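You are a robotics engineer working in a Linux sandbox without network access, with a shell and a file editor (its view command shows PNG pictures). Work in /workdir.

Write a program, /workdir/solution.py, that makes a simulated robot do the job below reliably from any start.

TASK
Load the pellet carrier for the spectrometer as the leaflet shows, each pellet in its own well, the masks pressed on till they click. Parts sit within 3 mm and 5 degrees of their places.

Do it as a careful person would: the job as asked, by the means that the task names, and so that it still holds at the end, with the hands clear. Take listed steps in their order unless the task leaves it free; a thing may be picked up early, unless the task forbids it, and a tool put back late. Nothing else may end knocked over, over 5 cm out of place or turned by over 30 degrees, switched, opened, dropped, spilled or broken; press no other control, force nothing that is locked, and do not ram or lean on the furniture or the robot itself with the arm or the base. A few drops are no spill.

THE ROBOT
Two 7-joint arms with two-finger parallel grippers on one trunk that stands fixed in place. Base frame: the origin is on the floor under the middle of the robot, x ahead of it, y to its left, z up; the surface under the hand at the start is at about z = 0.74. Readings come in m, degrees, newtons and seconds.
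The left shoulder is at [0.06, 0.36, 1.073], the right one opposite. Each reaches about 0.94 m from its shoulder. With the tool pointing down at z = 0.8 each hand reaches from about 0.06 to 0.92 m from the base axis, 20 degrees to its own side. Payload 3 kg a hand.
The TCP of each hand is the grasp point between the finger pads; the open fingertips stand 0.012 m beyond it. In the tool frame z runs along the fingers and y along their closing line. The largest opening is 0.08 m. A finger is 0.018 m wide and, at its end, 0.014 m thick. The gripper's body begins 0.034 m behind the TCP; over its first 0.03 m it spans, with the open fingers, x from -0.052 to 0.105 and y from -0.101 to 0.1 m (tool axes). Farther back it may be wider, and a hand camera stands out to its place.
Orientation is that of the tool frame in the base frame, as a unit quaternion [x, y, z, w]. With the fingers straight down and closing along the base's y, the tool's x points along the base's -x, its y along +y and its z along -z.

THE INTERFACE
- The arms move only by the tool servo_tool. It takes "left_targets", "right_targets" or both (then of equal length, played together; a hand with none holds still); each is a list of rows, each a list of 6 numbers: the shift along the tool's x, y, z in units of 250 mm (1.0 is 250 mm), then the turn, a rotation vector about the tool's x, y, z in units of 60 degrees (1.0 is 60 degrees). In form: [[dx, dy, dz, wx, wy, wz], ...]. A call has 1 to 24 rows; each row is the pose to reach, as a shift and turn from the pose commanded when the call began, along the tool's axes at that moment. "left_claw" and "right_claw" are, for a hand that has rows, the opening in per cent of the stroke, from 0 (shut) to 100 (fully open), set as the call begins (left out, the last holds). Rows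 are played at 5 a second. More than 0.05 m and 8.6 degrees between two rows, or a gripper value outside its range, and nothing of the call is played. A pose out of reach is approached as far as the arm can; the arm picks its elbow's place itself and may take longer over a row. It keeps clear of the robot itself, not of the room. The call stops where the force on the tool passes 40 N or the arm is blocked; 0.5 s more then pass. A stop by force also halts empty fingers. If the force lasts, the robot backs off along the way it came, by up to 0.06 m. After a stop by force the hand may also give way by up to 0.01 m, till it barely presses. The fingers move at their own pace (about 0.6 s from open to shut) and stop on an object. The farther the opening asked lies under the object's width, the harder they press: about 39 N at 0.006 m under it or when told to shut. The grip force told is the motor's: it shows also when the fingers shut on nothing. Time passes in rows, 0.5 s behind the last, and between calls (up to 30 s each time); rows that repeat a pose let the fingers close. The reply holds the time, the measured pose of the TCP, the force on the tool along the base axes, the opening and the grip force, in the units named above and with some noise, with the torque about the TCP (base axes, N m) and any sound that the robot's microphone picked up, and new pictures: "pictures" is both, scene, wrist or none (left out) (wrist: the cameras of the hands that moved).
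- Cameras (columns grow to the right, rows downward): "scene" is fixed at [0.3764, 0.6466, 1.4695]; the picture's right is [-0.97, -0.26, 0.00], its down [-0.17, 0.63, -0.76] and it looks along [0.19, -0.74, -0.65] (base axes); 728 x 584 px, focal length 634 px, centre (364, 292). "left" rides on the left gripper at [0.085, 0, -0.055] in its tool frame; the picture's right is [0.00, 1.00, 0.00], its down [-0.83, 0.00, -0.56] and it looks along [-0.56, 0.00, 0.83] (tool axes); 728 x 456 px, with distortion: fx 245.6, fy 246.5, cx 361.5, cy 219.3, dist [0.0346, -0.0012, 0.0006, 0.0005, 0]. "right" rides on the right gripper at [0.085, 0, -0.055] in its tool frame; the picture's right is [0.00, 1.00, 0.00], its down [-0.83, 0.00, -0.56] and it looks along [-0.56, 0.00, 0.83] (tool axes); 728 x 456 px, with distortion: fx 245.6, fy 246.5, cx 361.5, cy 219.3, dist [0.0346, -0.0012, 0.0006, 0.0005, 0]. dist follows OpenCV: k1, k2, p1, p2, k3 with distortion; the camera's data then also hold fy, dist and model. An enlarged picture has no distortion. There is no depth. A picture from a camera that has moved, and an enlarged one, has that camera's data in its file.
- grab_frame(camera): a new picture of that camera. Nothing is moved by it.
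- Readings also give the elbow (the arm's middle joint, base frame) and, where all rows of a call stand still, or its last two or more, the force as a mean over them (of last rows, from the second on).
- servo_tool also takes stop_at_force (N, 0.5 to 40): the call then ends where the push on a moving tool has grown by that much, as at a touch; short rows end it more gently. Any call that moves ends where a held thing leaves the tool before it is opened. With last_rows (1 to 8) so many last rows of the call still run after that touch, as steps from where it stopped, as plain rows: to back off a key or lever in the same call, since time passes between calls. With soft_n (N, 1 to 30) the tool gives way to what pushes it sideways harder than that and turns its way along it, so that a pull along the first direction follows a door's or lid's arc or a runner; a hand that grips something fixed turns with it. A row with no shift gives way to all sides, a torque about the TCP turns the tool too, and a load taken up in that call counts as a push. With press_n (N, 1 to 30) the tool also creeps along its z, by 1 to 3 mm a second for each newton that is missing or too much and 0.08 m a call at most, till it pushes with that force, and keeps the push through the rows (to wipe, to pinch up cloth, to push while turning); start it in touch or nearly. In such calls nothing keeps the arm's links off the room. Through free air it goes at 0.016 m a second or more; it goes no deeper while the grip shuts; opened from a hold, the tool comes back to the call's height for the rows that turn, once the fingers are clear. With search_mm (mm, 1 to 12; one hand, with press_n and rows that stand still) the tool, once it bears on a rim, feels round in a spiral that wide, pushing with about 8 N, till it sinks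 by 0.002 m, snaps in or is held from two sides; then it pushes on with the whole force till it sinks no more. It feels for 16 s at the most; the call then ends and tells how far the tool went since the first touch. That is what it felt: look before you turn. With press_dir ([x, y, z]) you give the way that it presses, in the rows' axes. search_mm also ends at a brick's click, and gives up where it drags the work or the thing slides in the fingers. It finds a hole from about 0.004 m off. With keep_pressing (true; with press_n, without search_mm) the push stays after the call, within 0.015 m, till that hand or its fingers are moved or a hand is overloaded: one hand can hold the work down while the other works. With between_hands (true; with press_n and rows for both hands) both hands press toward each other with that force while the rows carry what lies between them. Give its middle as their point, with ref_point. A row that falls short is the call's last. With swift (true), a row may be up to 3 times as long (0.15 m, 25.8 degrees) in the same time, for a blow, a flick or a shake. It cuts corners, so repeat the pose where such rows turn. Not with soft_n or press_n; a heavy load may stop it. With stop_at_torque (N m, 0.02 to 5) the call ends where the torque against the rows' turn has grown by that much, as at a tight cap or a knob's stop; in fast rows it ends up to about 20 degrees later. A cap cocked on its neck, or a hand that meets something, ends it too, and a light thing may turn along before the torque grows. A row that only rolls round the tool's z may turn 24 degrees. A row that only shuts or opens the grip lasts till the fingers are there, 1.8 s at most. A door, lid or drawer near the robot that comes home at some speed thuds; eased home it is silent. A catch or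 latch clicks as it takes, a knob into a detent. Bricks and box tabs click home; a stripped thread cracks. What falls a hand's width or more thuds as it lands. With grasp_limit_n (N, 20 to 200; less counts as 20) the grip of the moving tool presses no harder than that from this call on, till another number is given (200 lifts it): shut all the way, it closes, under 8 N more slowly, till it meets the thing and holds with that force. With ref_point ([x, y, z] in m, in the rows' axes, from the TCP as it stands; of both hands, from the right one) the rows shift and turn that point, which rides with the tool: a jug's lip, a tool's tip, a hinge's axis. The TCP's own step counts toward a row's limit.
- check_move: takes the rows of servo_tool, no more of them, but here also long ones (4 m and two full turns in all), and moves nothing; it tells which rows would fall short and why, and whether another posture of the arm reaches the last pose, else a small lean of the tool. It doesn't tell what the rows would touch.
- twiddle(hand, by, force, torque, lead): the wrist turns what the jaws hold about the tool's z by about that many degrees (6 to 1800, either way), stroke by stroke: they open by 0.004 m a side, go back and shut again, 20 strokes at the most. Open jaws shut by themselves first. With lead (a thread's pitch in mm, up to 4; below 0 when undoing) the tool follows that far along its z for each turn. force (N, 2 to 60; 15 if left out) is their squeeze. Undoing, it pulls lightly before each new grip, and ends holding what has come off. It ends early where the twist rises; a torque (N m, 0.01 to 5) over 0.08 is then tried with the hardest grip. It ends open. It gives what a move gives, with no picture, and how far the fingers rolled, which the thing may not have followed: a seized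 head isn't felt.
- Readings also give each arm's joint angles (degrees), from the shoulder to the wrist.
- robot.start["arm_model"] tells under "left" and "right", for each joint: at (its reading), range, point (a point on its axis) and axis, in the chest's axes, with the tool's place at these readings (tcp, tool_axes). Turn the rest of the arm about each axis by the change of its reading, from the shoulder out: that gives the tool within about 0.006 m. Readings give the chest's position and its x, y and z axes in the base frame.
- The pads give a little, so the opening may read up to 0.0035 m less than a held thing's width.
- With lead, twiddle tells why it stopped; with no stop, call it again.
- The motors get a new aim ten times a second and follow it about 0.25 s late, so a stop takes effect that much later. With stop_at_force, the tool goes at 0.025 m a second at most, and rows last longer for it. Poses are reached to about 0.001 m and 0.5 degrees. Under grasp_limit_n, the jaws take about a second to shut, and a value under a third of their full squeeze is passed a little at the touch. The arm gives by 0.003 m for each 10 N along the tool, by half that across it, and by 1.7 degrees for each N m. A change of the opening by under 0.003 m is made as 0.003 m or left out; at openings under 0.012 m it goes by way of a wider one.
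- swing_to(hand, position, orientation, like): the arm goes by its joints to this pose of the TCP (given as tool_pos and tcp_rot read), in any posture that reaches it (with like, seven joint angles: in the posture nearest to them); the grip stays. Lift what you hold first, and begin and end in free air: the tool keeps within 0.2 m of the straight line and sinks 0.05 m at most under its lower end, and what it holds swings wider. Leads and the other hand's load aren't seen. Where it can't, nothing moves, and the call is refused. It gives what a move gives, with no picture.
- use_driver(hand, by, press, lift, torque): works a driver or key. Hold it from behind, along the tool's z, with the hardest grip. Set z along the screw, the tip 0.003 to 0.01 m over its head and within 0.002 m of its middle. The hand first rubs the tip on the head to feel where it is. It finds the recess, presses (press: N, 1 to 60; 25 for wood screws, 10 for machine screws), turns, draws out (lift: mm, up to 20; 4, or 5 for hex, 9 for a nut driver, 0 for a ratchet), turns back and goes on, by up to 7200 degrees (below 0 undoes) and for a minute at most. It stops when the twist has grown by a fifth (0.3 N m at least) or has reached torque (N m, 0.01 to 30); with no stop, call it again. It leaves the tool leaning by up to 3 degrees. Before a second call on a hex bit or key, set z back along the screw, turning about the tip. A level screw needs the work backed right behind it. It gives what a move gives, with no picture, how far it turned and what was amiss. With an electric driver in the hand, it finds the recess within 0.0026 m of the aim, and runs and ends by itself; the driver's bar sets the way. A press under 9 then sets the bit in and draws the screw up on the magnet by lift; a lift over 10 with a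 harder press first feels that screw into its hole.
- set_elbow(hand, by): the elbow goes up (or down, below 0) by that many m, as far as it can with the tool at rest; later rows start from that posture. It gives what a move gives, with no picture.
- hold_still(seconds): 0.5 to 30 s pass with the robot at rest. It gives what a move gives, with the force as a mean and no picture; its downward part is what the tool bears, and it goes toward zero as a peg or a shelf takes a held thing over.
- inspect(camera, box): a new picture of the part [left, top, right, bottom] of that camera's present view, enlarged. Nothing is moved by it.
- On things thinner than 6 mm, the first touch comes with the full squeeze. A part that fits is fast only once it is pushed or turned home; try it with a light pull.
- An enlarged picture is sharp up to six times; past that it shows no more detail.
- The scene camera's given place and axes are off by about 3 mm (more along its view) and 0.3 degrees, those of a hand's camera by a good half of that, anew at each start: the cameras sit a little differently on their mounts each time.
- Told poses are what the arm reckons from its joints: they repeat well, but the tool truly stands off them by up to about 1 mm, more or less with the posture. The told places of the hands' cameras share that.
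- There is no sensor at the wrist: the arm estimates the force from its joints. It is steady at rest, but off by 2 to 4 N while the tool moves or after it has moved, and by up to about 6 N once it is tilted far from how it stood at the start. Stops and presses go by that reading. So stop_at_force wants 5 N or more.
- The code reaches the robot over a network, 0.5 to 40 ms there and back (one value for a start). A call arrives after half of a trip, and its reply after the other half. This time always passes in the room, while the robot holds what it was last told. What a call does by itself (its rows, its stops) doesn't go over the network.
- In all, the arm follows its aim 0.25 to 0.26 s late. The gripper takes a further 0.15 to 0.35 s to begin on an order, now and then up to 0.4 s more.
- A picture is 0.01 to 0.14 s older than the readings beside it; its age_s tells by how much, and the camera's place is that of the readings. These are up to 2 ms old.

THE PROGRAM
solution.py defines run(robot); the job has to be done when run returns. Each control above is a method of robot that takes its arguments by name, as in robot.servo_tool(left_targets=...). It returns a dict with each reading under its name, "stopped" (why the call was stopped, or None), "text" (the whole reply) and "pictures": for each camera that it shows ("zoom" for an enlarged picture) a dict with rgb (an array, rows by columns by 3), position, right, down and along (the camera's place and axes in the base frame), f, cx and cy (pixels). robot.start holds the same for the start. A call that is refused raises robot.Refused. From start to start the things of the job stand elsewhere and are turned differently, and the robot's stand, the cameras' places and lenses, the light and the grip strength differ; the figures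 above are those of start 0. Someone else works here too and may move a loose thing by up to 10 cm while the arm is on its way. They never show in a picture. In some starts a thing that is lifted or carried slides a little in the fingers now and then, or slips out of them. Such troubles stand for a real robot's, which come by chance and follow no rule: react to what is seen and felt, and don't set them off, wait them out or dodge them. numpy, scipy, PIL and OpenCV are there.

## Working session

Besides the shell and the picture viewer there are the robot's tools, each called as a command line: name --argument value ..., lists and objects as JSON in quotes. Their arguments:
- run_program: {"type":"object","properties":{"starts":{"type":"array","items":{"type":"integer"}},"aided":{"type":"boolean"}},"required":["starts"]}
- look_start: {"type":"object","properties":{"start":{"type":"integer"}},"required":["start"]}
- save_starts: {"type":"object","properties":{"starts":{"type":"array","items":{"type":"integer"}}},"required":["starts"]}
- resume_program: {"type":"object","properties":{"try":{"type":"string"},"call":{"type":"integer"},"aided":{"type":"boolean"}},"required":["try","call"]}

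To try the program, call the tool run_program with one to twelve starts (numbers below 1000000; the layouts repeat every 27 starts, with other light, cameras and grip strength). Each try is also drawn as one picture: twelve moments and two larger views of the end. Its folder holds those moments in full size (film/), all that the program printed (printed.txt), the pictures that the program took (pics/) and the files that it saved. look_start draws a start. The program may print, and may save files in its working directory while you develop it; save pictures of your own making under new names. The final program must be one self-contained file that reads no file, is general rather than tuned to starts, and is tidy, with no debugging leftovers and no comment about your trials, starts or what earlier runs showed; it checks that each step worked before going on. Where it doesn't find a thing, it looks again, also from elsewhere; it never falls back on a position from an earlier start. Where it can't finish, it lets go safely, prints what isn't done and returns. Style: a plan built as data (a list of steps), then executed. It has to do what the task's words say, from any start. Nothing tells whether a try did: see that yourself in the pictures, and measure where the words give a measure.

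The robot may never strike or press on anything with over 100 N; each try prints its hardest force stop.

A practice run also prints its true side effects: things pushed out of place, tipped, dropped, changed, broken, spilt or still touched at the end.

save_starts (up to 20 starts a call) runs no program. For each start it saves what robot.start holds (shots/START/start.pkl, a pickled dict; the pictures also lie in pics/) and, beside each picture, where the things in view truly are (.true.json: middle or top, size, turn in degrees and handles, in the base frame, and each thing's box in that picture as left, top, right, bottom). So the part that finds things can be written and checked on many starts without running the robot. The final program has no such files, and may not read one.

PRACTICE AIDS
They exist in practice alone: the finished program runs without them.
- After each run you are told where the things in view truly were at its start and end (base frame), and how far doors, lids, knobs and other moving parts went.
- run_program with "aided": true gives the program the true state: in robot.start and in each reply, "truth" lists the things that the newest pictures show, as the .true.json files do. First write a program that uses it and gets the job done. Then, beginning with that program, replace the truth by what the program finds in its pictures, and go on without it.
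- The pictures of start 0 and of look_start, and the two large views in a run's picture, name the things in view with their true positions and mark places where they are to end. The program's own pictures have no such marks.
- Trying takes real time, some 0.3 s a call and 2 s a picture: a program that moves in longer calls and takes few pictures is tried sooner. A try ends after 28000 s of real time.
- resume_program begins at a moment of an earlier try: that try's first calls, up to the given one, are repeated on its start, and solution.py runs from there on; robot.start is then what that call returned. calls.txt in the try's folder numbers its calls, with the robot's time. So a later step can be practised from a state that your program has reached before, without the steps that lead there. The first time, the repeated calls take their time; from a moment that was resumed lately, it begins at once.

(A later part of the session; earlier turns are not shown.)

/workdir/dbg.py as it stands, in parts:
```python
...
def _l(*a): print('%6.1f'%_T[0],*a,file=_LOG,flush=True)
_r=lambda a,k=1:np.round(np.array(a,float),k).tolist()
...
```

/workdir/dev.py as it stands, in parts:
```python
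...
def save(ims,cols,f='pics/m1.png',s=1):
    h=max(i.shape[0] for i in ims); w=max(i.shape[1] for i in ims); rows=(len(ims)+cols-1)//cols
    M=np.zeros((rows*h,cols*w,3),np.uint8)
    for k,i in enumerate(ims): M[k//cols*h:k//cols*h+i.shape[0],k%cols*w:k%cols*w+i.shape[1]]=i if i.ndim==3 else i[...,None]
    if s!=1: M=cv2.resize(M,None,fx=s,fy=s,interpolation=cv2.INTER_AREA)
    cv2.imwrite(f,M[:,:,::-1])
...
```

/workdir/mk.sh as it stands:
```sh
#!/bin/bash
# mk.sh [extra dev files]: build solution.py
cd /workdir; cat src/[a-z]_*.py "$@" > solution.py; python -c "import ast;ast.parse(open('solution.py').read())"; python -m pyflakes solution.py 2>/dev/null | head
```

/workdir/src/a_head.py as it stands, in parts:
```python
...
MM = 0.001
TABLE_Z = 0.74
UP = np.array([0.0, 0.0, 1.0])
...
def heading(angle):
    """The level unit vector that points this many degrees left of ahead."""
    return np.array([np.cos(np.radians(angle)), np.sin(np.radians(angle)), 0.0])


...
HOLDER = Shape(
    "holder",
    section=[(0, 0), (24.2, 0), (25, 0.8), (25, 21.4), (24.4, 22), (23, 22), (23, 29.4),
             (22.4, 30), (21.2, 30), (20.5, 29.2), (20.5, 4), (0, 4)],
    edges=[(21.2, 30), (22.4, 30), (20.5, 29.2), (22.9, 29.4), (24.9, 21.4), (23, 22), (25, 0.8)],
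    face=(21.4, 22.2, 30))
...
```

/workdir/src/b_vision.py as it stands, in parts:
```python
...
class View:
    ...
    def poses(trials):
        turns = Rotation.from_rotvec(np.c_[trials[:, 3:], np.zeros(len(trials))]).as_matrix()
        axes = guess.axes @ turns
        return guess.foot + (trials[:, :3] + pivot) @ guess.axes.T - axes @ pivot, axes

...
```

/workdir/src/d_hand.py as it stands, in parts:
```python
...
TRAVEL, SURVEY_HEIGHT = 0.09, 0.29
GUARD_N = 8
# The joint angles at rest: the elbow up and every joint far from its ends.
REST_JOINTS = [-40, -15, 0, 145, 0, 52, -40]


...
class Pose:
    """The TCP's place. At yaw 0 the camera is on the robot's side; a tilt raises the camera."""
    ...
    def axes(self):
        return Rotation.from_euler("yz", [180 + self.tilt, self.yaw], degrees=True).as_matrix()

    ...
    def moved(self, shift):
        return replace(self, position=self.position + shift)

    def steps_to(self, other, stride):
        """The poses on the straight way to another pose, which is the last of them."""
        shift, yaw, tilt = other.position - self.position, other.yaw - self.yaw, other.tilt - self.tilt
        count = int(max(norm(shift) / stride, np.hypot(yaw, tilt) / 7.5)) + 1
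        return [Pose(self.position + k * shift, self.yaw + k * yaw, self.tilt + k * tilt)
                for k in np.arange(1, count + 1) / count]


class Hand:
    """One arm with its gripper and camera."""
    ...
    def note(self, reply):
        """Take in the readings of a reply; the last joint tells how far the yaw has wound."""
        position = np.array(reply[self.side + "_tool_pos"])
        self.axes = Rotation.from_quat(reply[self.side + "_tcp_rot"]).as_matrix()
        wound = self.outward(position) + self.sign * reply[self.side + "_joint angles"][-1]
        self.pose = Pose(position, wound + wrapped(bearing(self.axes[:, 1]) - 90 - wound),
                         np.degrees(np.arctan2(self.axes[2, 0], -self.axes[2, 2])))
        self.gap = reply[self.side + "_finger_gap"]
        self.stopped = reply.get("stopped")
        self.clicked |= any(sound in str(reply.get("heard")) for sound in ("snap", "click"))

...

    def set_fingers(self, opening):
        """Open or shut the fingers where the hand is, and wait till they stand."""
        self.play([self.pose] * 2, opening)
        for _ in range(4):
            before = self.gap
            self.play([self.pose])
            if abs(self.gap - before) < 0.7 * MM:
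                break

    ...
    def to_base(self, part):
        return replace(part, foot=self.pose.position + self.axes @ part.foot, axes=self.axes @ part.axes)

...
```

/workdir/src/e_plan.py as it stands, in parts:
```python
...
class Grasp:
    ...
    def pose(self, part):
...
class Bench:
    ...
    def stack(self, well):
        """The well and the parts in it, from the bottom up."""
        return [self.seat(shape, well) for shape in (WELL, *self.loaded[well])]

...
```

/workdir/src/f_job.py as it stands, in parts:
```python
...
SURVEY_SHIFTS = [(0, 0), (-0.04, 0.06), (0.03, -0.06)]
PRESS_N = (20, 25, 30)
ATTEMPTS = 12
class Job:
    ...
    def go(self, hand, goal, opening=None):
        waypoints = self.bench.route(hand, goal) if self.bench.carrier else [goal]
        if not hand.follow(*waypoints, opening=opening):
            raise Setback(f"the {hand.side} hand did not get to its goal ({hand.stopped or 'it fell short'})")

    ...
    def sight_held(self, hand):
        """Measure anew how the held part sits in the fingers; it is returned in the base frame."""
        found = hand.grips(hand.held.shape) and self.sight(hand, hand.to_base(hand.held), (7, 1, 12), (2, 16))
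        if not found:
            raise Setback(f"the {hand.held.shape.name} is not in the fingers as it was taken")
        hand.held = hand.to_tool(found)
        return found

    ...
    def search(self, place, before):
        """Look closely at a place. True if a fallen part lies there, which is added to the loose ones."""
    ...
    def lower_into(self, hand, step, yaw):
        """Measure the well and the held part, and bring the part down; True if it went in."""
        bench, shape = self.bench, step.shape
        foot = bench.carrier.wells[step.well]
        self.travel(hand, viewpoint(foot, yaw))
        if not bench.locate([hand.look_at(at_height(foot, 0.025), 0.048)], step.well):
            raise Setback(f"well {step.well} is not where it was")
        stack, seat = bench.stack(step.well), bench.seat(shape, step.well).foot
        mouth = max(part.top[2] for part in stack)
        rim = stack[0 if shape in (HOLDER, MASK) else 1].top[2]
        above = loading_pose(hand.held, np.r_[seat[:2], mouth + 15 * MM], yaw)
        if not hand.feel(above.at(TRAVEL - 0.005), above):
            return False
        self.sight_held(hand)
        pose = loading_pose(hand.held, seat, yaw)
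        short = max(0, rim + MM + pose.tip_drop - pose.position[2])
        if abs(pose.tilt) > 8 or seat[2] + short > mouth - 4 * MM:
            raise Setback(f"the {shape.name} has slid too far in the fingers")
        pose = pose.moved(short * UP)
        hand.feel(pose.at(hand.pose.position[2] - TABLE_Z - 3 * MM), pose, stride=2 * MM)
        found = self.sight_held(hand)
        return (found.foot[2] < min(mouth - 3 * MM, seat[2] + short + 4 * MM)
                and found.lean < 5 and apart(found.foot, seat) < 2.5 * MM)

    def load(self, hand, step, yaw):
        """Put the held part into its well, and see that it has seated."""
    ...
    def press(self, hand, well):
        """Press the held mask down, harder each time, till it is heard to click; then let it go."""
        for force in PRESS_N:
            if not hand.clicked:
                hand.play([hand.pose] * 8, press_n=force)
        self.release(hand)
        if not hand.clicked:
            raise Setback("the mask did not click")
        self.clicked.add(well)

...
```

```bash
cd /workdir && cat dbg.py x3.py ev.sh sb.sh && ls runs
```

```text
# ---- development log
_LOG=open('log.txt','w'); _N=[0]; _T=[0.0]; _JOB=[]
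def _l(*a): print('%6.1f'%_T[0],*a,file=_LOG,flush=True)
_r=lambda a,k=1:np.round(np.array(a,float),k).tolist()
_mm=lambda p:_r((np.array(p)-[0,0,TABLE_Z])*1e3)
_fit=fit
def fit(views,guess,shift,turn=(0,0),others=()):
    r=_fit(views,guess,shift,turn,others)
    if len(views)==1 or r.support>0.3: _l('   fit',getattr(views[0],'n','-'),'x%d'%len(views),guess.shape.name,'sup %.2f'%r.support,'d',_r((r.foot-guess.foot)*1e3),'lean %.1f'%r.lean,'at',_mm(r.foot))
    return r
_view=Hand.view
def _v(self,box):
    v=_view(self,box); _N[0]+=1; v.n='p%d'%_N[0]; return v
Hand.view=_v
_note=Hand.note
def _nt(self,R):
    _note(self,R); self.reply=R
    if R['time_s']>0: _T[0]=R['time_s']; _N[0]+=1
Hand.note=_nt
_play=Hand.play
def _p(self,poses,opening=None,**o):
    ok=None
    try: ok=_play(self,poses,opening,**o); return ok
    finally:
        R=self.reply
        extra={k[:28]:str(v)[:70] for k,v in R.items() if not k.startswith(('left_','right_','chest','time_s','text','pictures','truth','left joints','right joints','stopped in')) and v}
        if extra or not ok or o.get('press_n') or norm(self.pose.position-poses[-1].position)>(0.0017 if o.get('stop_at_force') else 0.003) and len(poses)<20:
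            _l('   c%d'%_N[0],self.side[0],len(poses),'err',_r((self.pose.position-poses[-1].position)*1e3),'at',_mm(self.pose.position),'F',_r(R[self.side+'_ft_force']),'gap %.1f'%(self.gap*1e3),extra or '')
Hand.play=_p
def _wrap(name,desc):
    f=getattr(Job,name)
    def g(self,*a,**k):
        _l('c%d'%_N[0],name,desc(self,*a,**k)); _JOB[:]=[self]
        try: return f(self,*a,**k)
        except Exception as e:
            if not getattr(e,'told',0): _l('SETBACK',name,repr(e)[:200]); e.told=1
            raise
    setattr(Job,name,g)
_wrap('grip',lambda s,p,g:'%s %s %s lean %.0f %s yaw %.0f tilt %d aside %d raised %.4f risk %.1f'%(p.kind,p.shape.name,_mm(p.foot),p.lean,g.hand.side,g.yaw,g.tilt,g.aside,g.raised,g.risk))
_wrap('load',lambda s,h,st,y:'%s %s %.0f'%(st,h.side,y))
_wrap('set_down',lambda s,h,*a:h.side)
_wrap('take_stock',lambda s:'doubts %s'%[_mm(d) for d in s.doubts])
_wrap('search',lambda s,p,b:'%s missing %s'%(_mm(p),dict(s.missing())))
_wrap('count_in',lambda s,p:'%s %s lean %.0f sup %.2f'%(p.kind,_mm(p.middle),p.lean,p.support))
_wrap('advance',lambda s,st:str(st))
_wrap('finish',lambda s,st:str(st))
_cal=Hand.calibrate
def _c(self,v,s):
    r=_cal(self,v,s); _l('calib',self.side,_r(self.mount[:3]*1e3),_r(np.degrees(self.mount[3:]),2),'misfit %.1f'%r); return r
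Hand.calibrate=_c
_fp=find_parts
def find_parts(*a,**k):
    r=_fp(*a,**k); _l('found',dict(Counter(p.kind for p in r))); return r
_go=Job.go
def _g(self,hand,goal,opening=None):
    try: _go(self,hand,goal,opening)
    finally: _l('   go',hand.side[0],_r(goal.position,2),round(goal.yaw),round(goal.tilt),'q',[round(x) for x in hand.reply[hand.side+'_joint angles']])
Job.go=_g
_acc=Job.accomplish
def _a(self,step):
    _acc(self,step)
    if step in self.pending: _l('GIVEUP',step); self.pending=[step]
Job.accomplish=_a


# ---- development only: let parts fall at awkward moments
_rng=[None]; _arm=[None]; _LEFT=[5]
_take=Hand.take
def _tk(self,part):
    _take(self,part)
    if _rng[0] is None: _rng[0]=np.random.default_rng(int(self.lens['f']*1e4)%100000+SEED)
    _arm[0]=part.kind!=STRAY and _rng[0].random()<0.33 and _LEFT[0]>0
Hand.take=_tk
_lower=Job.lower_into
def _lw(self,hand,step,yaw):
    if _arm[0]:
        _arm[0]=False; _LEFT[0]-=1; r=_rng[0]
        foot=self.bench.carrier.wells[step.well]
        spot=foot+r.uniform(0.004,0.05)*heading(r.uniform(0,360))
        self.travel(hand,Pose(at_height(spot,TRAVEL),yaw))
        _l('INJECT',step,_r((spot-foot)*1e3))
        held,hand.held=hand.held,None
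        hand.set_fingers(2*held.shape.radius+0.012); hand.set_fingers(0); hand.held=held; hand.play([hand.pose])
    return _lower(self,hand,step,yaw)
Job.lower_into=_lw
SEED=1
#!/bin/bash
# ev.sh NNN: the events of each start of a run
for d in runs/$1_start*; do echo "== $d $(tail -1 $d/printed.txt | cut -c1-150) t=$(tail -1 $d/log.txt | cut -c1-7)"; grep -E "SETBACK|count_in|GIVEUP|INJECT|grip stray" $d/log.txt | sed 's/Setback(//; s/, /,/g' | cut -c1-140; done
#!/bin/bash
# sb.sh RUN [before] [after] [max]: the log round each setback
grep -m ${4:-9} -B${2:-6} -A${3:-0} SETBACK runs/$1/log.txt | sed 's/np.float64//; s/, /,/g' | cut -c1-210
001_start0
003_start0
004_start0
005_start0
006_start0
007_start0
007_start1
007_start10
007_start11
007_start2
007_start3
007_start4
007_start5
007_start6
007_start7
007_start8
007_start9
008_start0
009_start0
010_start1
011_start0
011_start10
011_start5
011_start6
012_start32
012_start33
012_start5
012_start6
013_start0
013_start1
013_start10
013_start2
014_start3
014_start4
014_start7
014_start8
```

View /workdir/start0/pics/000_scene.png

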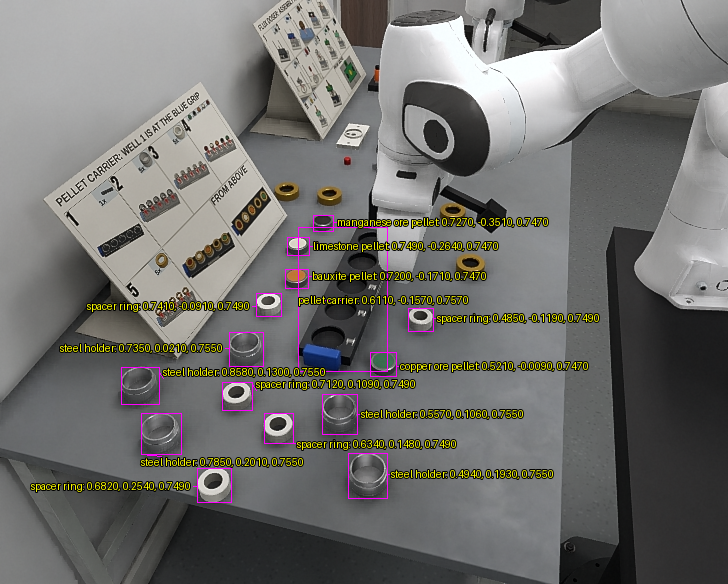

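```bash
cd /workdir && grep -n -A14 "load mask" runs/014_start8/log.txt | sed 's/, /,/g' | cut -c1-200 | head -90
```

```text
430:1004.5 c594 load mask in well 1 left -90
431-1007.5    go l [0.6,0.2,0.83] -90 0 q [-3,26,20,124,-16,32,-62]
432-1007.5    fit p596 x1 pellet sup 0.70 d [0.1,0.1,-2.6] lean 0.0 at [597.1,231.1,28.4]
433-1007.5    fit p596 x1 holder sup 0.58 d [-0.3,0.1,-1.7] lean 0.0 at [596.9,231.2,7.3]
434-1010.4    fit p598 x1 mask sup 0.52 d [0.5,-0.5,0.4] lean 0.6 at [597.5,230.8,60.3]
435-1014.7    fit p600 x1 mask sup 0.60 d [0.1,0.4,0.0] lean 0.2 at [597.2,231.5,31.4]
436-1017.2    c601 l 8 err [0.6,-0.5,-5.8] at [597.2,231.0,42.2] F [-4.3,1.8,17.6] gap 51.2 
437-1019.4    c602 l 8 err [0.1,-0.3,-1.8] at [597.3,230.7,40.4] F [-5.4,2.8,24.0] gap 51.2 {'heard': 'snap'}
438-1021.3    c603 l 2 err [-0.6,0.2,-6.9] at [596.7,230.9,33.5] F [1.4,0.6,2.2] gap 62.2 {'stopped': 'stopped in row 2 (left hand): the force on the tool passed its limit a','stops so far': '1,the ha
439-1022.0    c604 l 1 err [0.0,0.0,0.1] at [596.7,230.9,33.6] F [1.6,0.4,1.5] gap 62.2 {'stops so far': '1,the hardest at 40 N'}
440-1023.3    c605 l 4 err [-0.1,0.3,-0.5] at [596.6,231.2,89.5] F [2.2,0.1,0.4] gap 62.2 {'stops so far': '1,the hardest at 40 N'}
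441-1024.3    c606 l 2 err [0.4,-0.4,-0.2] at [597.4,195.8,89.8] F [1.0,0.0,-0.4] gap 62.2 {'stops so far': '1,the hardest at 40 N'}
442-1024.3    go l [0.6,0.2,0.83] -90 0 q [-3,26,19,124,-16,32,-62]
443-1024.3    fit p607 x1 mask sup 0.64 d [0.8,-0.4,-2.5] lean 0.3 at [597.7,230.8,28.5]
444-1024.3 c607 finish mask in well 1
--
456:1042.9 c616 load mask in well 2 right 90
457-1045.3    c617 r 9 err [-0.1,0.3,-0.7] at [596.7,197.3,89.3] F [-0.3,-1.2,-0.8] gap 51.0 {'stops so far': '1,the hardest at 40 N'}
458-1045.3    go r [0.6,0.2,0.83] 90 0 q [34,61,19,61,-19,61,-36]
459-1045.3    fit p618 x1 pellet sup 0.63 d [0.1,-0.3,-0.4] lean 0.0 at [597.1,161.7,30.6]
460-1045.3    fit p618 x1 holder sup 0.57 d [0.5,-0.0,0.5] lean 0.0 at [597.6,161.7,9.5]
461-1048.3    c619 r 11 err [0.9,0.3,0.5] at [598.5,161.0,76.0] F [-1.1,-1.6,-1.2] gap 51.0 {'stops so far': '1,the hardest at 40 N'}
462-1048.3    fit p620 x1 mask sup 0.49 d [0.6,-0.7,-0.0] lean 0.4 at [599.1,161.3,60.5]
463-1052.7    c621 r 17 err [-0.2,0.2,0.4] at [596.8,161.6,46.9] F [-1.6,-0.6,0.5] gap 51.0 {'stops so far': '1,the hardest at 40 N'}
464-1052.7    fit p622 x1 mask sup 0.57 d [0.1,-0.2,0.5] lean 0.3 at [597.6,161.6,31.9]
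465-1055.3    c623 r 8 err [1.3,0.8,-1.3] at [598.1,162.4,45.6] F [-6.0,-6.4,19.4] gap 51.0 {'heard': 'snap','stops so far': '1,the hardest at 40 N'}
466-1057.2    c624 r 2 err [0.1,-0.3,0.0] at [598.2,162.1,45.6] F [-2.1,-1.9,-0.2] gap 62.0 {'stops so far': '1,the hardest at 40 N'}
467-1058.0    c625 r 1 err [0.1,0.1,0.0] at [598.3,162.2,45.6] F [-2.2,-1.9,-0.2] gap 62.0 {'stops so far': '1,the hardest at 40 N'}
468-1059.3    c626 r 4 err [-1.1,-1.6,-11.6] at [597.2,160.6,78.4] F [-1.0,-0.3,-0.8] gap 62.0 {'stops so far': '1,the hardest at 40 N'}
469-1060.2    c627 r 2 err [-0.2,1.1,-0.4] at [597.0,161.7,89.6] F [-0.6,-0.2,-0.7] gap 62.0 {'stops so far': '1,the hardest at 40 N'}
470-1061.2    c628 r 2 err [-0.4,0.1,-0.3] at [597.1,196.8,89.7] F [-2.4,-0.8,0.3] gap 62.0 {'stops so far': '1,the hardest at 40 N'}
--
484:1073.3 c636 load mask in well 3 right 90
485-1076.2    c637 r 11 err [-0.4,0.3,0.9] at [596.5,129.1,90.9] F [-1.8,-1.3,-0.6] gap 51.2 {'stops so far': '1,the hardest at 40 N'}
486-1076.2    go r [0.6,0.13,0.83] 90 0 q [26,51,21,81,-21,52,-38]
487-1076.2    fit p638 x1 pellet sup 0.63 d [1.1,0.7,-0.4] lean 0.0 at [598.0,94.5,30.6]
488-1076.2    fit p638 x1 holder sup 0.53 d [-0.3,-0.6,0.5] lean 0.0 at [597.7,93.9,9.5]
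489-1079.2    c639 r 11 err [-0.0,-0.4,-0.2] at [597.7,94.1,75.6] F [1.5,-0.7,-2.5] gap 51.2 {'stops so far': '1,the hardest at 40 N'}
490-1079.2    fit p640 x1 mask sup 0.50 d [0.6,0.5,0.1] lean 0.4 at [598.4,94.0,60.0]
491-1083.3    c641 r 16 err [0.4,-0.4,0.7] at [597.5,93.7,47.3] F [0.4,-2.0,1.8] gap 51.2 {'stops so far': '1,the hardest at 40 N'}
492-1083.3    fit p642 x1 mask sup 0.57 d [-0.2,0.1,-0.1] lean 0.3 at [598.0,93.6,31.6]
493-1086.0    c643 r 8 err [0.4,1.3,-1.8] at [597.9,95.0,45.5] F [-4.4,-5.4,19.0] gap 51.2 {'heard': 'snap','stops so far': '1,the hardest at 40 N'}
494-1087.7    c644 r 2 err [-1.0,-1.1,-10.8] at [596.9,93.9,34.7] F [-1.3,-0.7,1.4] gap 62.2 {'stops so far': '1,the hardest at 40 N'}
495-1088.5    c645 r 1 err [0.2,0.3,0.5] at [597.1,94.2,35.2] F [-1.4,-1.1,-0.1] gap 62.2 {'stops so far': '1,the hardest at 40 N'}
496-1089.8    c646 r 4 err [0.1,-1.0,-0.6] at [597.2,93.2,89.4] F [-1.2,0.2,0.5] gap 62.2 {'stops so far': '1,the hardest at 40 N'}
497-1090.8    c647 r 2 err [-0.5,0.5,0.6] at [597.1,129.4,90.6] F [-1.7,-2.6,0.3] gap 62.2 {'stops so far': '1,the hardest at 40 N'}
498-1090.8    go r [0.6,0.13,0.83] 90 0 q [26,51,21,81,-20,52,-37]
--
511:1102.4 c655 load mask in well 4 right 90
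512-1104.9    c656 r 9 err [-0.1,0.1,-0.8] at [597.9,61.5,89.2] F [-1.9,-1.3,-0.1] gap 51.2 {'stops so far': '1,the hardest at 40 N'}
513-1104.9    go r [0.6,0.06,0.83] 90 0 q [19,44,22,94,-21,46,-40]
514-1104.9    fit p657 x1 pellet sup 0.65 d [0.2,0.6,-0.4] lean 0.0 at [598.3,27.0,30.6]
515-1104.9    fit p657 x1 holder sup 0.52 d [-0.3,-0.7,0.6] lean 0.0 at [598.0,26.3,9.6]
516-1107.9    c658 r 11 err [0.6,-0.4,-0.1] at [598.6,25.5,76.0] F [-1.7,-0.5,0.3] gap 51.2 {'stops so far': '1,the hardest at 40 N'}
517-1107.9    fit p659 x1 mask sup 0.53 d [0.4,1.0,-0.1] lean 0.2 at [599.0,26.7,59.8]
518-1112.1    c660 r 16 err [-0.3,0.6,0.6] at [597.3,25.7,47.8] F [-0.4,-1.5,-0.3] gap 51.2 {'stops so far': '1,the hardest at 40 N'}
519-1112.1    fit p661 x1 mask sup 0.60 d [0.4,-0.7,-0.1] lean 0.3 at [598.1,26.3,31.5]
520-1114.7    c662 r 8 err [0.5,0.7,-2.3] at [597.8,26.4,45.5] F [-5.0,-3.6,18.3] gap 51.0 {'heard': 'snap','stops so far': '1,the hardest at 40 N'}
521-1116.7    c663 r 2 err [-0.2,-0.4,0.0] at [597.6,26.0,45.5] F [0.0,-1.4,-0.3] gap 62.0 {'stops so far': '1,the hardest at 40 N'}
522-1117.5    c664 r 1 err [0.0,0.0,0.1] at [597.6,26.0,45.6] F [0.0,-1.4,-0.3] gap 62.0 {'stops so far': '1,the hardest at 40 N'}
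523-1118.8    c665 r 4 err [-0.4,-0.8,-10.1] at [597.2,25.2,79.9] F [-1.4,-1.0,0.6] gap 62.0 {'stops so far': '1,the hardest at 40 N'}
524-1119.7    c666 r 2 err [-0.2,0.2,0.2] at [597.0,25.4,90.2] F [-0.8,-1.5,0.6] gap 62.0 {'stops so far': '1,the hardest at 40 N'}
525-1120.8    c667 r 2 err [0.3,0.3,0.3] at [598.1,61.6,90.3] F [-1.1,-0.3,0.7] gap 62.0 {'stops so far': '1,the hardest at 40 N'}
--
539:1131.8 c675 load mask in well 5 right 90
540-1134.0    c676 r 8 err [0.3,0.2,-0.3] at [598.0,-5.9,89.7] F [-0.8,-1.0,0.0] gap 51.0 {'stops so far': '1,the hardest at 40 N'}
541-1134.0    go r [0.6,-0.01,0.83] 90 0 q [13,38,22,105,-20,41,-44]
542-1134.0    fit p677 x1 pellet sup 0.63 d [1.1,0.0,-0.4] lean 0.0 at [598.9,-41.0,30.6]
543-1134.0    fit p677 x1 holder sup 0.53 d [-0.6,-0.5,0.6] lean 0.0 at [598.3,-41.6,9.6]
544-1137.0    c678 r 11 err [0.3,-0.5,-0.1] at [598.6,-41.9,75.5] F [-2.8,-1.5,0.2] gap 51.0 {'stops so far': '1,the hardest at 40 N'}
545-1137.0    fit p679 x1 mask sup 0.53 d [0.4,0.6,-0.2] lean 0.2 at [599.0,-41.5,59.8]
546-1141.1    c680 r 16 err [0.2,0.5,0.8] at [598.1,-41.5,47.5] F [1.3,-1.1,2.1] gap 51.0 {'stops so far': '1,the hardest at 40 N'}
547-1141.1    fit p681 x1 mask sup 0.59 d [0.2,-0.6,0.0] lean 0.3 at [598.7,-41.8,31.8]
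548-1143.7    c682 r 8 err [0.6,0.8,-1.0] at [598.7,-40.7,46.5] F [-5.6,-3.2,19.0] gap 51.0 {'stops so far': '1,the hardest at 40 N'}
549-1145.8    c683 r 8 err [-0.4,-0.1,-0.9] at [598.3,-40.8,45.6] F [-8.3,-5.9,24.9] gap 51.0 {'heard': 'snap','stops so far': '1,the hardest at 40 N'}
550-1147.8    c684 r 2 err [-0.2,-0.2,0.1] at [598.1,-41.0,45.7] F [-1.0,-0.7,-0.3] gap 62.0 {'stops so far': '1,the hardest at 40 N'}
551-1148.5    c685 r 1 err [0.1,0.0,0.1] at [598.2,-41.0,45.8] F [-1.1,-0.7,-0.3] gap 62.0 {'stops so far': '1,the hardest at 40 N'}
552-1149.9    c686 r 4 err [-0.6,-0.8,-11.9] at [597.6,-41.8,78.1] F [-1.0,-1.4,-0.6] gap 62.0 {'stops so far': '1,the hardest at 40 N'}
553-1150.8    c687 r 2 err [0.2,-0.1,0.2] at [597.8,-41.9,90.2] F [-0.2,-0.5,0.7] gap 62.0 {'stops so far': '1,the hardest at 40 N'}
```

```bash
cd /workdir && grep -n -A18 "load mask" runs/014_start3/log.txt | sed 's/, /,/g' | grep -v " go " | cut -c1-200 | head -90
```

```text
492:1153.8 c667 load mask in well 1 left -90
494-1156.1    fit p669 x1 pellet sup 0.63 d [-0.3,0.6,-0.5] lean 0.0 at [595.6,105.9,30.5]
495-1156.1    fit p669 x1 holder sup 0.54 d [0.4,0.2,0.4] lean 0.0 at [596.0,106.1,9.4]
496-1159.2    fit p671 x1 mask sup 0.48 d [0.1,-1.1,-0.5] lean 0.6 at [595.4,104.6,59.5]
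497-1163.1    c672 l 16 err [0.8,-0.2,7.1] at [596.7,107.3,53.6] F [-0.5,-4.8,0.2] gap 51.2 {'stopped': 'stopped in row 15 (left hand): the force on the tool changed by as muc'}
498-1163.1    fit p673 x1 mask sup 0.55 d [-0.1,0.4,0.5] lean 0.6 at [596.8,106.4,38.6]
500-1165.6    fit p676 x1 pellet sup 0.62 d [-0.3,-0.0,-0.5] lean 0.0 at [595.7,106.1,30.5]
501-1165.6    fit p676 x1 holder sup 0.54 d [0.4,0.2,0.4] lean 0.0 at [596.1,106.3,9.4]
502-1168.6    fit p678 x1 mask sup 0.52 d [0.1,0.2,0.0] lean 0.2 at [596.6,108.2,60.1]
503-1172.6    c679 l 17 err [0.5,-0.8,7.3] at [596.5,106.1,53.3] F [0.2,-2.9,0.6] gap 51.2 {'stopped': 'stopped in row 15 (left hand): the force on the tool changed by as muc'}
504-1172.6    fit p680 x1 mask sup 0.55 d [0.1,-0.6,-0.4] lean 0.6 at [596.8,104.9,37.8]
506-1175.9 c683 set_down left
508-1186.1 c689 take_stock doubts [[596.1,106.3,0.0]]
--
532:1253.2 c724 load mask in well 1 left -91
534-1255.1    fit p726 x1 pellet sup 0.64 d [-0.5,0.0,-0.5] lean 0.0 at [595.7,105.9,30.5]
535-1255.1    fit p726 x1 holder sup 0.54 d [0.4,0.2,0.3] lean 0.0 at [596.1,106.1,9.3]
536-1258.0    fit p728 x1 mask sup 0.51 d [0.2,-1.1,-0.3] lean 0.6 at [596.4,105.1,59.3]
537-1262.3    fit p730 x1 mask sup 0.57 d [-0.3,0.7,0.2] lean 0.3 at [595.9,106.3,31.9]
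538-1265.1    c731 l 8 err [0.6,-0.6,-0.6] at [596.6,105.6,47.3] F [-0.5,-1.6,19.5] gap 50.8 
539-1267.2    c732 l 8 err [0.0,0.4,-1.2] at [596.6,106.0,46.1] F [-3.8,-1.3,24.9] gap 50.8 {'heard': 'snap'}
540-1269.0    c733 l 2 err [-1.1,0.1,-9.5] at [595.5,106.1,36.6] F [-0.4,-3.1,0.6] gap 61.9 
542-1272.1    fit p737 x1 mask sup 0.60 d [0.7,0.2,-0.4] lean 0.2 at [596.8,106.4,30.6]
543-1272.1 c737 finish mask in well 1
544-1272.1 c737 advance mask in well 2
545-1272.1 c737 grip mask mask [764.8,-195.1,0.0] lean 0 right yaw 128 tilt 0 aside 0 raised 0.0000 risk 0.2
546-1284.3    c740 r 19 err [2.6,-1.9,0.1] at [767.4,-197.0,90.1] F [3.2,2.1,-2.5] gap 68.0 
548-1284.3    fit p741 x1 mask sup 0.69 d [1.2,-0.7,-1.0] lean 0.0 at [766.0,-195.8,-1.0]
549-1288.5    fit p743 x1 mask sup 0.62 d [-0.3,0.1,0.3] lean 0.0 at [765.7,-195.7,-0.6]
550:1292.6 c746 load mask in well 2 right 89
552-1295.1    fit p748 x1 pellet sup 0.62 d [-0.7,-1.2,-0.4] lean 0.0 at [594.9,36.0,30.6]
553-1295.1    fit p748 x1 holder sup 0.56 d [0.4,0.2,0.5] lean 0.0 at [595.2,36.2,9.5]
554-1298.2    fit p750 x1 mask sup 0.53 d [0.0,-0.3,-0.0] lean 0.4 at [595.5,36.2,60.3]
555-1302.8    fit p752 x1 mask sup 0.60 d [-0.1,-0.3,0.2] lean 0.6 at [595.0,36.4,32.0]
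556-1305.5    c753 r 8 err [0.5,0.6,-1.4] at [595.6,37.7,46.6] F [-4.2,-1.1,19.6] gap 50.5 {'heard': 'snap'}
557-1307.3    c754 r 2 err [-0.8,-1.1,-11.0] at [594.8,36.6,35.6] F [-0.2,2.5,-0.6] gap 62.6 
559-1310.5    fit p758 x1 mask sup 0.65 d [0.5,0.7,-0.1] lean 0.3 at [595.7,37.0,30.9]
560-1310.5 c758 finish mask in well 2
561-1310.5 c758 advance mask in well 3
562-1310.5 c758 grip mask mask [703.1,-318.9,0.0] lean 0 right yaw 99 tilt 0 aside 0 raised 0.0000 risk 0.1
564-1314.8    fit p760 x1 mask sup 0.69 d [0.9,-0.6,-0.5] lean 0.0 at [703.9,-319.5,-0.5]
565-1318.9    fit p762 x1 mask sup 0.62 d [0.3,0.5,0.1] lean 0.0 at [704.2,-319.0,-0.5]
566:1323.4 c765 load mask in well 3 right 90
568-1326.8    fit p767 x1 pellet sup 0.66 d [0.4,-1.7,-0.4] lean 0.0 at [595.2,-30.8,30.6]
569-1326.8    fit p767 x1 holder sup 0.55 d [0.0,-0.0,0.4] lean 0.0 at [595.3,-30.8,9.4]
570-1329.9    fit p769 x1 mask sup 0.52 d [0.2,-0.2,0.4] lean 0.3 at [595.2,-31.0,59.2]
571-1334.3    fit p771 x1 mask sup 0.59 d [0.1,0.0,0.1] lean 0.3 at [595.6,-30.9,32.1]
572-1337.0    c772 r 8 err [0.3,0.7,-2.3] at [595.6,-30.1,45.0] F [-7.0,-2.4,21.4] gap 50.7 {'heard': 'snap'}
573-1340.0    c774 r 1 err [-0.7,0.1,-11.1] at [594.9,-30.5,34.0] F [1.5,2.0,0.7] gap 61.7 
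575-1342.3    fit p777 x1 mask sup 0.61 d [0.8,0.2,-0.6] lean 0.3 at [596.1,-30.6,30.4]
576-1342.3 c777 finish mask in well 3
577-1342.3 c777 advance mask in well 4
578-1342.3 c777 grip mask mask [503.4,-352.3,0.0] lean 0 right yaw 86 tilt 0 aside 0 raised 0.0000 risk 0.1
580-1346.2    fit p779 x1 mask sup 0.69 d [1.5,-0.4,-0.3] lean 0.0 at [504.9,-352.8,-0.3]
581-1350.3    fit p781 x1 mask sup 0.60 d [0.2,-0.5,0.1] lean 0.0 at [505.1,-353.2,-0.2]
582:1354.4 c784 load mask in well 4 right 90
584-1356.9    fit p786 x1 pellet sup 0.65 d [0.4,-1.7,-0.4] lean 0.0 at [595.3,-98.0,30.6]
585-1356.9    fit p786 x1 holder sup 0.52 d [-0.1,-0.6,0.6] lean 0.0 at [595.1,-98.6,9.6]
586-1360.0    fit p788 x1 mask sup 0.54 d [-0.1,0.5,0.3] lean 0.3 at [595.7,-98.5,60.5]
587-1364.6    c789 r 17 err [-0.0,-0.1,1.0] at [595.2,-98.4,47.5] F [0.9,1.7,0.0] gap 51.2 {'stopped': 'stopped in row 17 (right hand): the force on the tool changed by as mu'}
588-1364.6    fit p790 x1 mask sup 0.62 d [0.5,-0.1,-0.1] lean 0.2 at [595.6,-99.0,31.9]
589-1367.3    c791 r 8 err [0.1,0.7,-2.4] at [595.3,-97.7,45.1] F [-4.0,-1.8,18.8] gap 51.0 {'heard': 'snap'}
590-1369.3    c792 r 2 err [-0.4,-0.7,-10.1] at [594.9,-98.4,35.0] F [2.2,-0.4,-4.2] gap 62.1 
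592-1372.5    fit p796 x1 mask sup 0.65 d [0.3,0.0,-0.2] lean 0.1 at [595.4,-98.6,30.8]
593-1372.5 c796 finish mask in well 4
594-1372.5 c796 advance mask in well 5
595-1372.5 c796 grip mask mask [871.8,-276.1,0.0] lean 0 right yaw 46 tilt -15 aside 0 raised 0.0000 risk 3.5
597-1376.3    fit p798 x1 mask sup 0.64 d [2.9,-0.1,-1.3] lean 0.0 at [874.7,-276.2,-1.3]
598-1380.3    fit p800 x1 mask sup 0.51 d [0.1,0.3,0.5] lean 0.0 at [874.8,-275.9,-0.9]
599-1384.7 c803 set_down right
--
606:1405.8 c816 load mask in well 5 right 90
608-1407.8    fit p818 x1 pellet sup 0.63 d [0.0,-1.6,-0.4] lean 0.0 at [593.5,-166.9,30.6]
609-1407.8    fit p818 x1 holder sup 0.53 d [0.4,-0.7,0.7] lean 0.0 at [593.9,-167.6,9.7]
610-1410.9    fit p820 x1 mask sup 0.53 d [0.1,0.1,-0.0] lean 0.3 at [593.4,-168.5,60.7]
611-1415.5    fit p822 x1 mask sup 0.61 d [0.3,-0.2,0.1] lean 0.1 at [594.4,-167.5,31.8]
612-1418.3    c823 r 8 err [0.9,0.5,-1.6] at [594.9,-167.3,46.2] F [-4.3,1.1,18.5] gap 50.8 {'heard': 'snap'}
613-1420.1    c824 r 2 err [-0.8,-0.8,-9.7] at [594.1,-168.1,36.5] F [1.6,0.7,-2.2] gap 61.9 
615-1423.1    fit p828 x1 mask sup 0.65 d [1.2,0.1,-0.2] lean 0.2 at [595.1,-167.5,30.8]
616-1423.1 c828 finish mask in well 5
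```

```bash
cd /workdir && grep -h "'stopped'" runs/01[34]_start*/log.txt | sed 's/, /,/g; s/{.stopped.: .stopped in//' | cut -c1-150; grep -c "finish" runs/01[34]_start*/log.txt
```

```text
 221.5    c130 r 15 err [-0.4,0.4,0.8] at [599.1,-249.5,36.0] F [-0.1,0.2,-0.3] gap 49.2  row 15 (right hand): the force on the tool changed by as mu'
 578.0    c357 l 5 err [0.0,-0.4,0.2] at [735.9,29.1,90.2] F [-1.6,0.4,0.0] gap 0.0  row 5 (left hand): the held thing left the tool; the comman'}
 761.5    c464 r 16 err [0.8,-0.3,7.9] at [595.8,-45.8,54.9] F [-0.3,0.6,1.2] gap 51.1  row 15 (right hand): the force on the tool changed by as mu'}
 851.3    c523 r 20 err [4.5,-7.2,-0.6] at [629.0,-320.3,89.4] F [0.3,1.0,1.0] gap 0.0  row 20 (right hand): the held thing left the tool; the comm'}
 347.4    c213 r 5 err [0.1,-0.4,-0.2] at [470.6,91.3,89.8] F [0.5,1.1,-0.4] gap 0.0  row 5 (right hand): the held thing left the tool; the comma'}
 557.6    c344 r 5 err [-0.5,-0.1,0.4] at [767.7,-195.1,90.4] F [0.6,0.2,-1.3] gap 0.0  row 5 (right hand): the held thing left the tool; the comma'}
 622.9    c382 r 5 err [0.0,1.0,-6.7] at [751.8,-131.0,83.3] F [-0.4,0.6,-1.3] gap 0.0  row 4 (right hand): the held thing left the tool; the comma'}
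 811.0    c501 r 17 err [-0.0,1.1,6.8] at [597.4,134.2,53.2] F [1.9,-0.1,1.2] gap 51.2  row 16 (right hand): the force on the tool changed by as mu'}
 125.0    c70 l 7 err [-0.1,0.1,0.6] at [602.8,-89.5,90.6] F [0.6,-0.2,0.9] gap 20.7  row 7 (left hand): the held thing left the tool; the comman'}
 810.0    c510 r 16 err [0.8,-0.0,1.1] at [604.2,-121.3,47.3] F [0.6,-1.2,-0.1] gap 51.0  row 16 (right hand): the force on the tool changed by as mu'
 874.9    c489 l 6 err [1.0,-1.2,7.4] at [497.7,-136.6,23.8] F [-0.9,-2.1,-1.7] gap 38.9  row 5 (left hand): the force on the tool changed by as much'
1163.1    c672 l 16 err [0.8,-0.2,7.1] at [596.7,107.3,53.6] F [-0.5,-4.8,0.2] gap 51.2  row 15 (left hand): the force on the tool changed by as muc'}
1172.6    c679 l 17 err [0.5,-0.8,7.3] at [596.5,106.1,53.3] F [0.2,-2.9,0.6] gap 51.2  row 15 (left hand): the force on the tool changed by as muc'}
1364.6    c789 r 17 err [-0.0,-0.1,1.0] at [595.2,-98.4,47.5] F [0.9,1.7,0.0] gap 51.2  row 17 (right hand): the force on the tool changed by as mu'}
1252.5    c747 r 17 err [0.2,0.5,1.3] at [647.0,-139.9,47.5] F [-1.9,1.2,0.3] gap 51.3  row 17 (right hand): the force on the tool changed by as mu'}
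 844.7    c468 r 5 err [0.0,-0.6,-0.3] at [487.6,-156.6,89.7] F [0.0,0.3,-0.7] gap 39.4  row 5 (right hand): the held thing left the tool; the comma'}
 977.8    c546 r 15 err [0.2,0.7,0.5] at [646.9,-191.2,35.4] F [0.3,0.4,1.6] gap 49.3  row 15 (right hand): the force on the tool changed by as mu'}
1498.3    c868 l 5 err [0.1,0.1,-0.7] at [731.0,123.7,89.3] F [-0.5,-2.1,-2.6] gap 25.0  row 5 (left hand): the held thing left the tool; the comman'}
1655.4    c960 r 11 err [81.4,-218.8,0.3] at [728.6,-170.8,90.3] F [0.7,-0.5,0.5] gap 15.0  row 4 (right hand): the held thing left the tool; the comm
1021.3    c603 l 2 err [-0.6,0.2,-6.9] at [596.7,230.9,33.5] F [1.4,0.6,2.2] gap 62.2  row 2 (left hand): the force on the tool passed its limit a','s
runs/013_start0/log.txt:20
runs/013_start1/log.txt:20
runs/013_start10/log.txt:20
runs/013_start2/log.txt:20
runs/014_start3/log.txt:20
runs/014_start4/log.txt:20
runs/014_start7/log.txt:20
runs/014_start8/log.txt:20
```

```bash
cd /workdir && cat > /tmp/ins.py <<'E'
import re,glob,numpy as np,ast
# lateral offset of held part at the bottom of an insertion against the well measured
rows=[]
for f in sorted(glob.glob('runs/01[34]_start*/log.txt')):
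    L=open(f).read().split('\n')
    for i,l in enumerate(L):
        m=re.search(r' load (.*) in well (\d) (left|right)',l)
        if m:
            fits=[x for x in L[i+1:i+14] if ' fit ' in x][:4]
            if len(fits)<4: continue
            P=[np.array(ast.literal_eval(x.split(' at ')[1])) for x in fits]
            rows.append((m.group(1).split()[-1],m.group(3),*(P[3]-P[1])[:2],*(P[2]-P[1])[:2],P[3][2]))
for k in ('holder','spacer','pellet','mask'):
  for s in ('left','right'):
    a=np.array([r[2:] for r in rows if r[0]==k and r[1]==s])
    if len(a): print(k,s,len(a),'bottom mean',a[:,:2].mean(0).round(2),'sd',a[:,:2].std(0).round(2),'above mean',a[:,2:4].mean(0).round(2),'sd',a[:,2:4].std(0).round(2),'z',np.percentile(a[:,4],[0,50,100]))
E
python /tmp/ins.py
```

```text
holder left 21 bottom mean [-0.    0.31] sd [0.71 0.73] above mean [ 0.07 -0.01] sd [0.72 0.76] z [8.5 9.3 9.8]
holder right 11 bottom mean [ 0.49 -0.39] sd [0.63 0.87] above mean [ 0.05 -0.27] sd [0.83 0.93] z [ 9.3  9.7 10.5]
spacer left 27 bottom mean [ 0.2 -0.2] sd [0.65 0.64] above mean [ 0.42 -0.12] sd [0.76 0.81] z [11.9 28.6 30.7]
spacer right 13 bottom mean [0.12 0.16] sd [0.54 0.69] above mean [0.02 0.24] sd [0.65 0.65] z [12.9 13.8 30.8]
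pellet left 15 bottom mean [ 0.09 -0.  ] sd [0.57 0.53] above mean [ 0.18 -0.25] sd [0.69 0.61] z [29.4 32.2 34.1]
pellet right 25 bottom mean [0.26 0.02] sd [0.8  0.87] above mean [0.31 0.08] sd [0.74 0.84] z [30.7 31.9 34.2]
mask left 8 bottom mean [0.49 0.33] sd [0.48 0.69] above mean [ 0.11 -0.39] sd [0.5  1.01] z [30.2  31.65 38.6 ]
mask right 34 bottom mean [0.36 0.05] sd [0.63 0.68] above mean [0.4 0. ] sd [0.64 0.62] z [30.6 31.6 34.1]
```

```bash
cd /workdir && cat > x4.py <<'E'

def run(robot):
    hand=Hand(robot,'left'); rng=np.random.default_rng(0)
    C=[hand.pose.position.copy()]; CA=[hand.axes.copy()]
    def play(poses,**o):
        # rows against the dead-reckoned command
        rows=[np.r_[(p.position-C[0])@CA[0]/0.25,Rotation.from_matrix(CA[0].T@p.axes).as_rotvec(degrees=True)/60].tolist() for p in poses]
        hand.note(robot.servo_tool(left_targets=rows,**o)); C[0]=poses[-1].position; CA[0]=poses[-1].axes
        return np.r_[(hand.pose.position-C[0])*1e3,Rotation.from_matrix(hand.axes@CA[0].T).as_rotvec(degrees=True)]
    cur=hand.pose; out=[]
    for k in range(14):
        top=Pose(np.array([0.6,0.15,0.93])+rng.uniform(-.06,.06,3)*[1,1,0],-90.)
        e0=play(cur.steps_to(top,0.04)+[top])
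        a=top.moved(-0.03*UP); e1=play(top.steps_to(a,0.005)+[a],stop_at_force=8)
        e2=play([a]*3)
        b=a.moved(-0.018*UP); e3=play(a.steps_to(b,0.002)+[b],stop_at_force=8)
        c=b.moved(-e3[:3]*[1,1,0]*MM); e4=play([c]*2,stop_at_force=8); e4[:3]=(hand.pose.position-b.position)*1e3
        d=c.moved(-0.01*UP); e5=play(c.steps_to(d,0.002)+[d],stop_at_force=8); e5[:2]=(hand.pose.position-b.position)[:2]*1e3
        cur=d; out.append([e0,e1,e2,e3,e4,e5])
    out=np.array(out); np.save('e.npy',out)
    print(out.mean(0).round(2)); print(out.std(0).round(2))
E
./mk.sh x4.py
```

```text
(no output)
```

run_program --starts '[0]'

```text
start 0: the program ran to its end; ended at 142 s after 84 calls; force stops 0; side effects: none; picture: runs/015_start0/film.png
truly, at the start (base frame, m): pellet carrier middle [0.611, -0.157, 0.757], turned -91.0 degrees; steel holder middle [0.735, 0.021, 0.755], turned -115.0 degrees; spacer ring middle [0.682, 0.254, 0.749], turned 162.0 degrees; iron ore pellet middle [0.622, -0.519, 0.747], turned -150.0 degrees; steel holder middle [0.858, 0.13, 0.755], turned 172.0 degrees; spacer ring middle [0.634, 0.148, 0.749], turned 111.0 degrees; limestone pellet middle [0.749, -0.264, 0.747], turned 148.0 degrees; steel holder middle [0.494, 0.193, 0.755], turned 144.0 degrees; spacer ring middle [0.741, -0.091, 0.749], turned -47.0 degrees; bauxite pellet middle [0.72, -0.171, 0.747], turned 63.0 degrees; steel holder middle [0.557, 0.106, 0.755], turned -15.0 degrees; spacer ring middle [0.712, 0.109, 0.749], turned 0.0 degrees; manganese ore pellet middle [0.727, -0.351, 0.747], turned 152.0 degrees; steel holder middle [0.785, 0.201, 0.755], turned 96.0 degrees; spacer ring middle [0.485, -0.119, 0.749],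 turned 134.0 degrees; copper ore pellet middle [0.521, -0.009, 0.747], turned 145.0 degrees
truly, at the end (base frame, m): pellet carrier middle [0.611, -0.157, 0.757], turned -91.0 degrees; steel holder middle [0.735, 0.021, 0.755], turned -115.0 degrees; spacer ring middle [0.682, 0.254, 0.749], turned 162.0 degrees; iron ore pellet middle [0.622, -0.519, 0.747], turned -150.0 degrees; steel holder middle [0.858, 0.13, 0.755], turned 172.0 degrees; spacer ring middle [0.634, 0.148, 0.749], turned 111.0 degrees; limestone pellet middle [0.749, -0.264, 0.747], turned 148.0 degrees; steel holder middle [0.494, 0.193, 0.755], turned 144.0 degrees; spacer ring middle [0.741, -0.091, 0.749], turned -47.0 degrees; bauxite pellet middle [0.72, -0.171, 0.747], turned 63.0 degrees; steel holder middle [0.557, 0.106, 0.755], turned -15.0 degrees; spacer ring middle [0.712, 0.109, 0.749], turned 0.0 degrees; manganese ore pellet middle [0.727, -0.351, 0.747], turned 152.0 degrees; steel holder middle [0.785, 0.201, 0.755], turned 96.0 degrees; spacer ring middle [0.485, -0.119, 0.749], turned 134.0 degrees; copper ore pellet middle [0.521, -0.009, 0.747], turned 145.0 degrees
[[-0.4  -0.1   0.16  0.1   0.09 -0.06]
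 [-0.02 -0.1   0.14  0.1   0.1  -0.07]
 [ 0.01 -0.11  0.23  0.1   0.1  -0.07]
 [-0.12 -0.2   0.06  0.1   0.1  -0.07]
 [-0.07 -0.03  0.15  0.1   0.1  -0.07]
 [-0.04 -0.13  0.23  0.1   0.1  -0.07]]
[[0.25 0.31 0.23 0.06 0.07 0.16]
 [0.17 0.25 0.26 0.04 0.04 0.15]
 [0.16 0.25 0.25 0.04 0.04 0.15]
 [0.16 0.26 0.26 0.04 0.04 0.15]
 [0.24 0.35 0.22 0.04 0.04 0.15]
 [0.28 0.34 0.31 0.04 0.04 0.15]]
```

```bash
cd /workdir && python -c "
import numpy as np
np.set_printoptions(linewidth=200,suppress=True)
e=np.load('runs/015_start0/e.npy')
print(e[:,:,:3].reshape(14,-1).round(1))
"
```

```text
[[-0.3 -0.6  0.6 -0.1 -0.3  0.4 -0.1 -0.4  0.5 -0.1 -0.5 -0.1 -0.4  0.6  0.1 -0.3  0.4  0.1]
 [-0.3  0.   0.1 -0.1 -0.3  0.5 -0.1 -0.2  0.5 -0.1 -0.3 -0.2  0.  -0.3  0.  -0.1 -0.1  0.5]
 [-0.5  0.2  0.3 -0.4  0.2 -0.3 -0.3  0.1 -0.2 -0.2  0.2 -0.1 -0.2  0.2  0.   0.2 -0.4  0.8]
 [-0.4  0.3  0.3  0.1  0.3  0.2  0.1  0.3  0.3 -0.3 -0.3  0.4 -0.3 -0.2  0.4 -0.1  0.2  0.2]
 [-0.9 -0.3 -0.3  0.2 -0.   0.3  0.3 -0.1 -0.2 -0.2 -0.2 -0.1 -0.2 -0.3  0.   0.  -0.3 -0.2]
 [-0.4  0.1  0.1  0.1 -0.4  0.4  0.1 -0.4  0.5 -0.6 -0.3  0.2  0.6  0.1  0.2  0.7 -0.2  0.3]
 [-0.6 -0.6 -0.2 -0.2 -0.2 -0.3 -0.2 -0.2 -0.1  0.  -0.2  0.4  0.  -0.3  0.4  0.2 -0.3  0.4]
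 [-0.6 -0.4  0.2 -0.2 -0.4  0.3 -0.2 -0.4  0.3 -0.1 -0.7 -0.2 -0.1  0.3 -0.1 -0.2  0.4  0.6]
 [-0.  -0.   0.3 -0.   0.4  0.   0.1  0.4  0.3 -0.1 -0.1  0.  -0.1 -0.1  0.3 -0.  -0.2  0. ]
 [-0.1 -0.3  0.4 -0.  -0.4  0.4 -0.  -0.4  0.5  0.1 -0.5  0.3 -0.2  0.6  0.2 -0.1  0.4  0. ]
 [-0.   0.   0.1  0.1  0.   0.1  0.1  0.   0.2 -0.   0.4 -0.3 -0.2 -0.6 -0.2 -0.5 -0.5  0.5]
 [-0.2  0.5  0.3  0.2 -0.3  0.1  0.2 -0.3  0.3  0.  -0.2 -0.2  0.  -0.3 -0.1 -0.1 -0.4 -0.2]
 [-0.7  0.1  0.  -0.  -0.   0.1  0.1 -0.   0.3 -0.1 -0.   0.5 -0.  -0.   0.6 -0.  -0.1  0.4]
 [-0.5 -0.3  0.   0.1  0.1 -0.2  0.1  0.1  0.  -0.  -0.1  0.2  0.1 -0.1  0.3 -0.2 -0.6 -0.2]]
```

```bash
cd /workdir && python - <<'E'
import re
p='src/d_hand.py'; s=open(p).read()
s=s.replace("GUARD_N = 8\n","GUARD_N = 8\n# How far the arm's aim runs ahead of the tool for each newton that it presses with.\nGIVE = 0.45 * MM\n")
s=s.replace("""        self.stopped = reply.get("stopped")
""","""        self.pushing = reply[self.side + "_ft_force"][2]
        self.stopped = reply.get("stopped")
""")
s=s.replace("""    def set_fingers(self, opening):""","""    def push(self, force, **options):
        \"\"\"Press down with this force; then ease off, so that the hand stays put when it lets go.\"\"\"
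        self.play([self.pose] * 8, press_n=force, **options)
        for _ in range(3):
            if self.pushing > 5:
                self.play([self.pose.moved(GIVE * self.pushing * UP)] * 2)

    def set_fingers(self, opening):""")
open(p,'w').write(s)
p='src/f_job.py'; s=open(p).read()
s=s.replace("hand.play([hand.pose] * 8, press_n=force)","hand.push(force)")
s=s.replace("""        found = self.sight_held(hand)
        return (found.foot[2]""","""        if abs(hand.to_base(hand.held).foot[2] - stack[0 if shape is HOLDER else 1].top[2]) < 3 * MM:
            hand.push(SEARCH_N, search_mm=2)
        found = self.sight_held(hand)
        return (found.foot[2]""")
s=s.replace("PRESS_N = (20, 25, 30)","SEARCH_N, PRESS_N = 10, (20, 25, 30)")
open(p,'w').write(s)
E
cat > x5.py <<'E'


# ---- development only: aim beside the well
_rng5=np.random.default_rng(5)
_lp=loading_pose
def loading_pose(held,foot,yaw):
    off=_rng5.uniform(1.0,2.5)*MM*heading(_rng5.uniform(0,360))
    if foot[2]<TABLE_Z+0.032: _l('OFFSET',_r(off*1e3))
    return _lp(held,foot+off,yaw)
E
./mk.sh dbg.py x5.py
```

```text
(no output)
```

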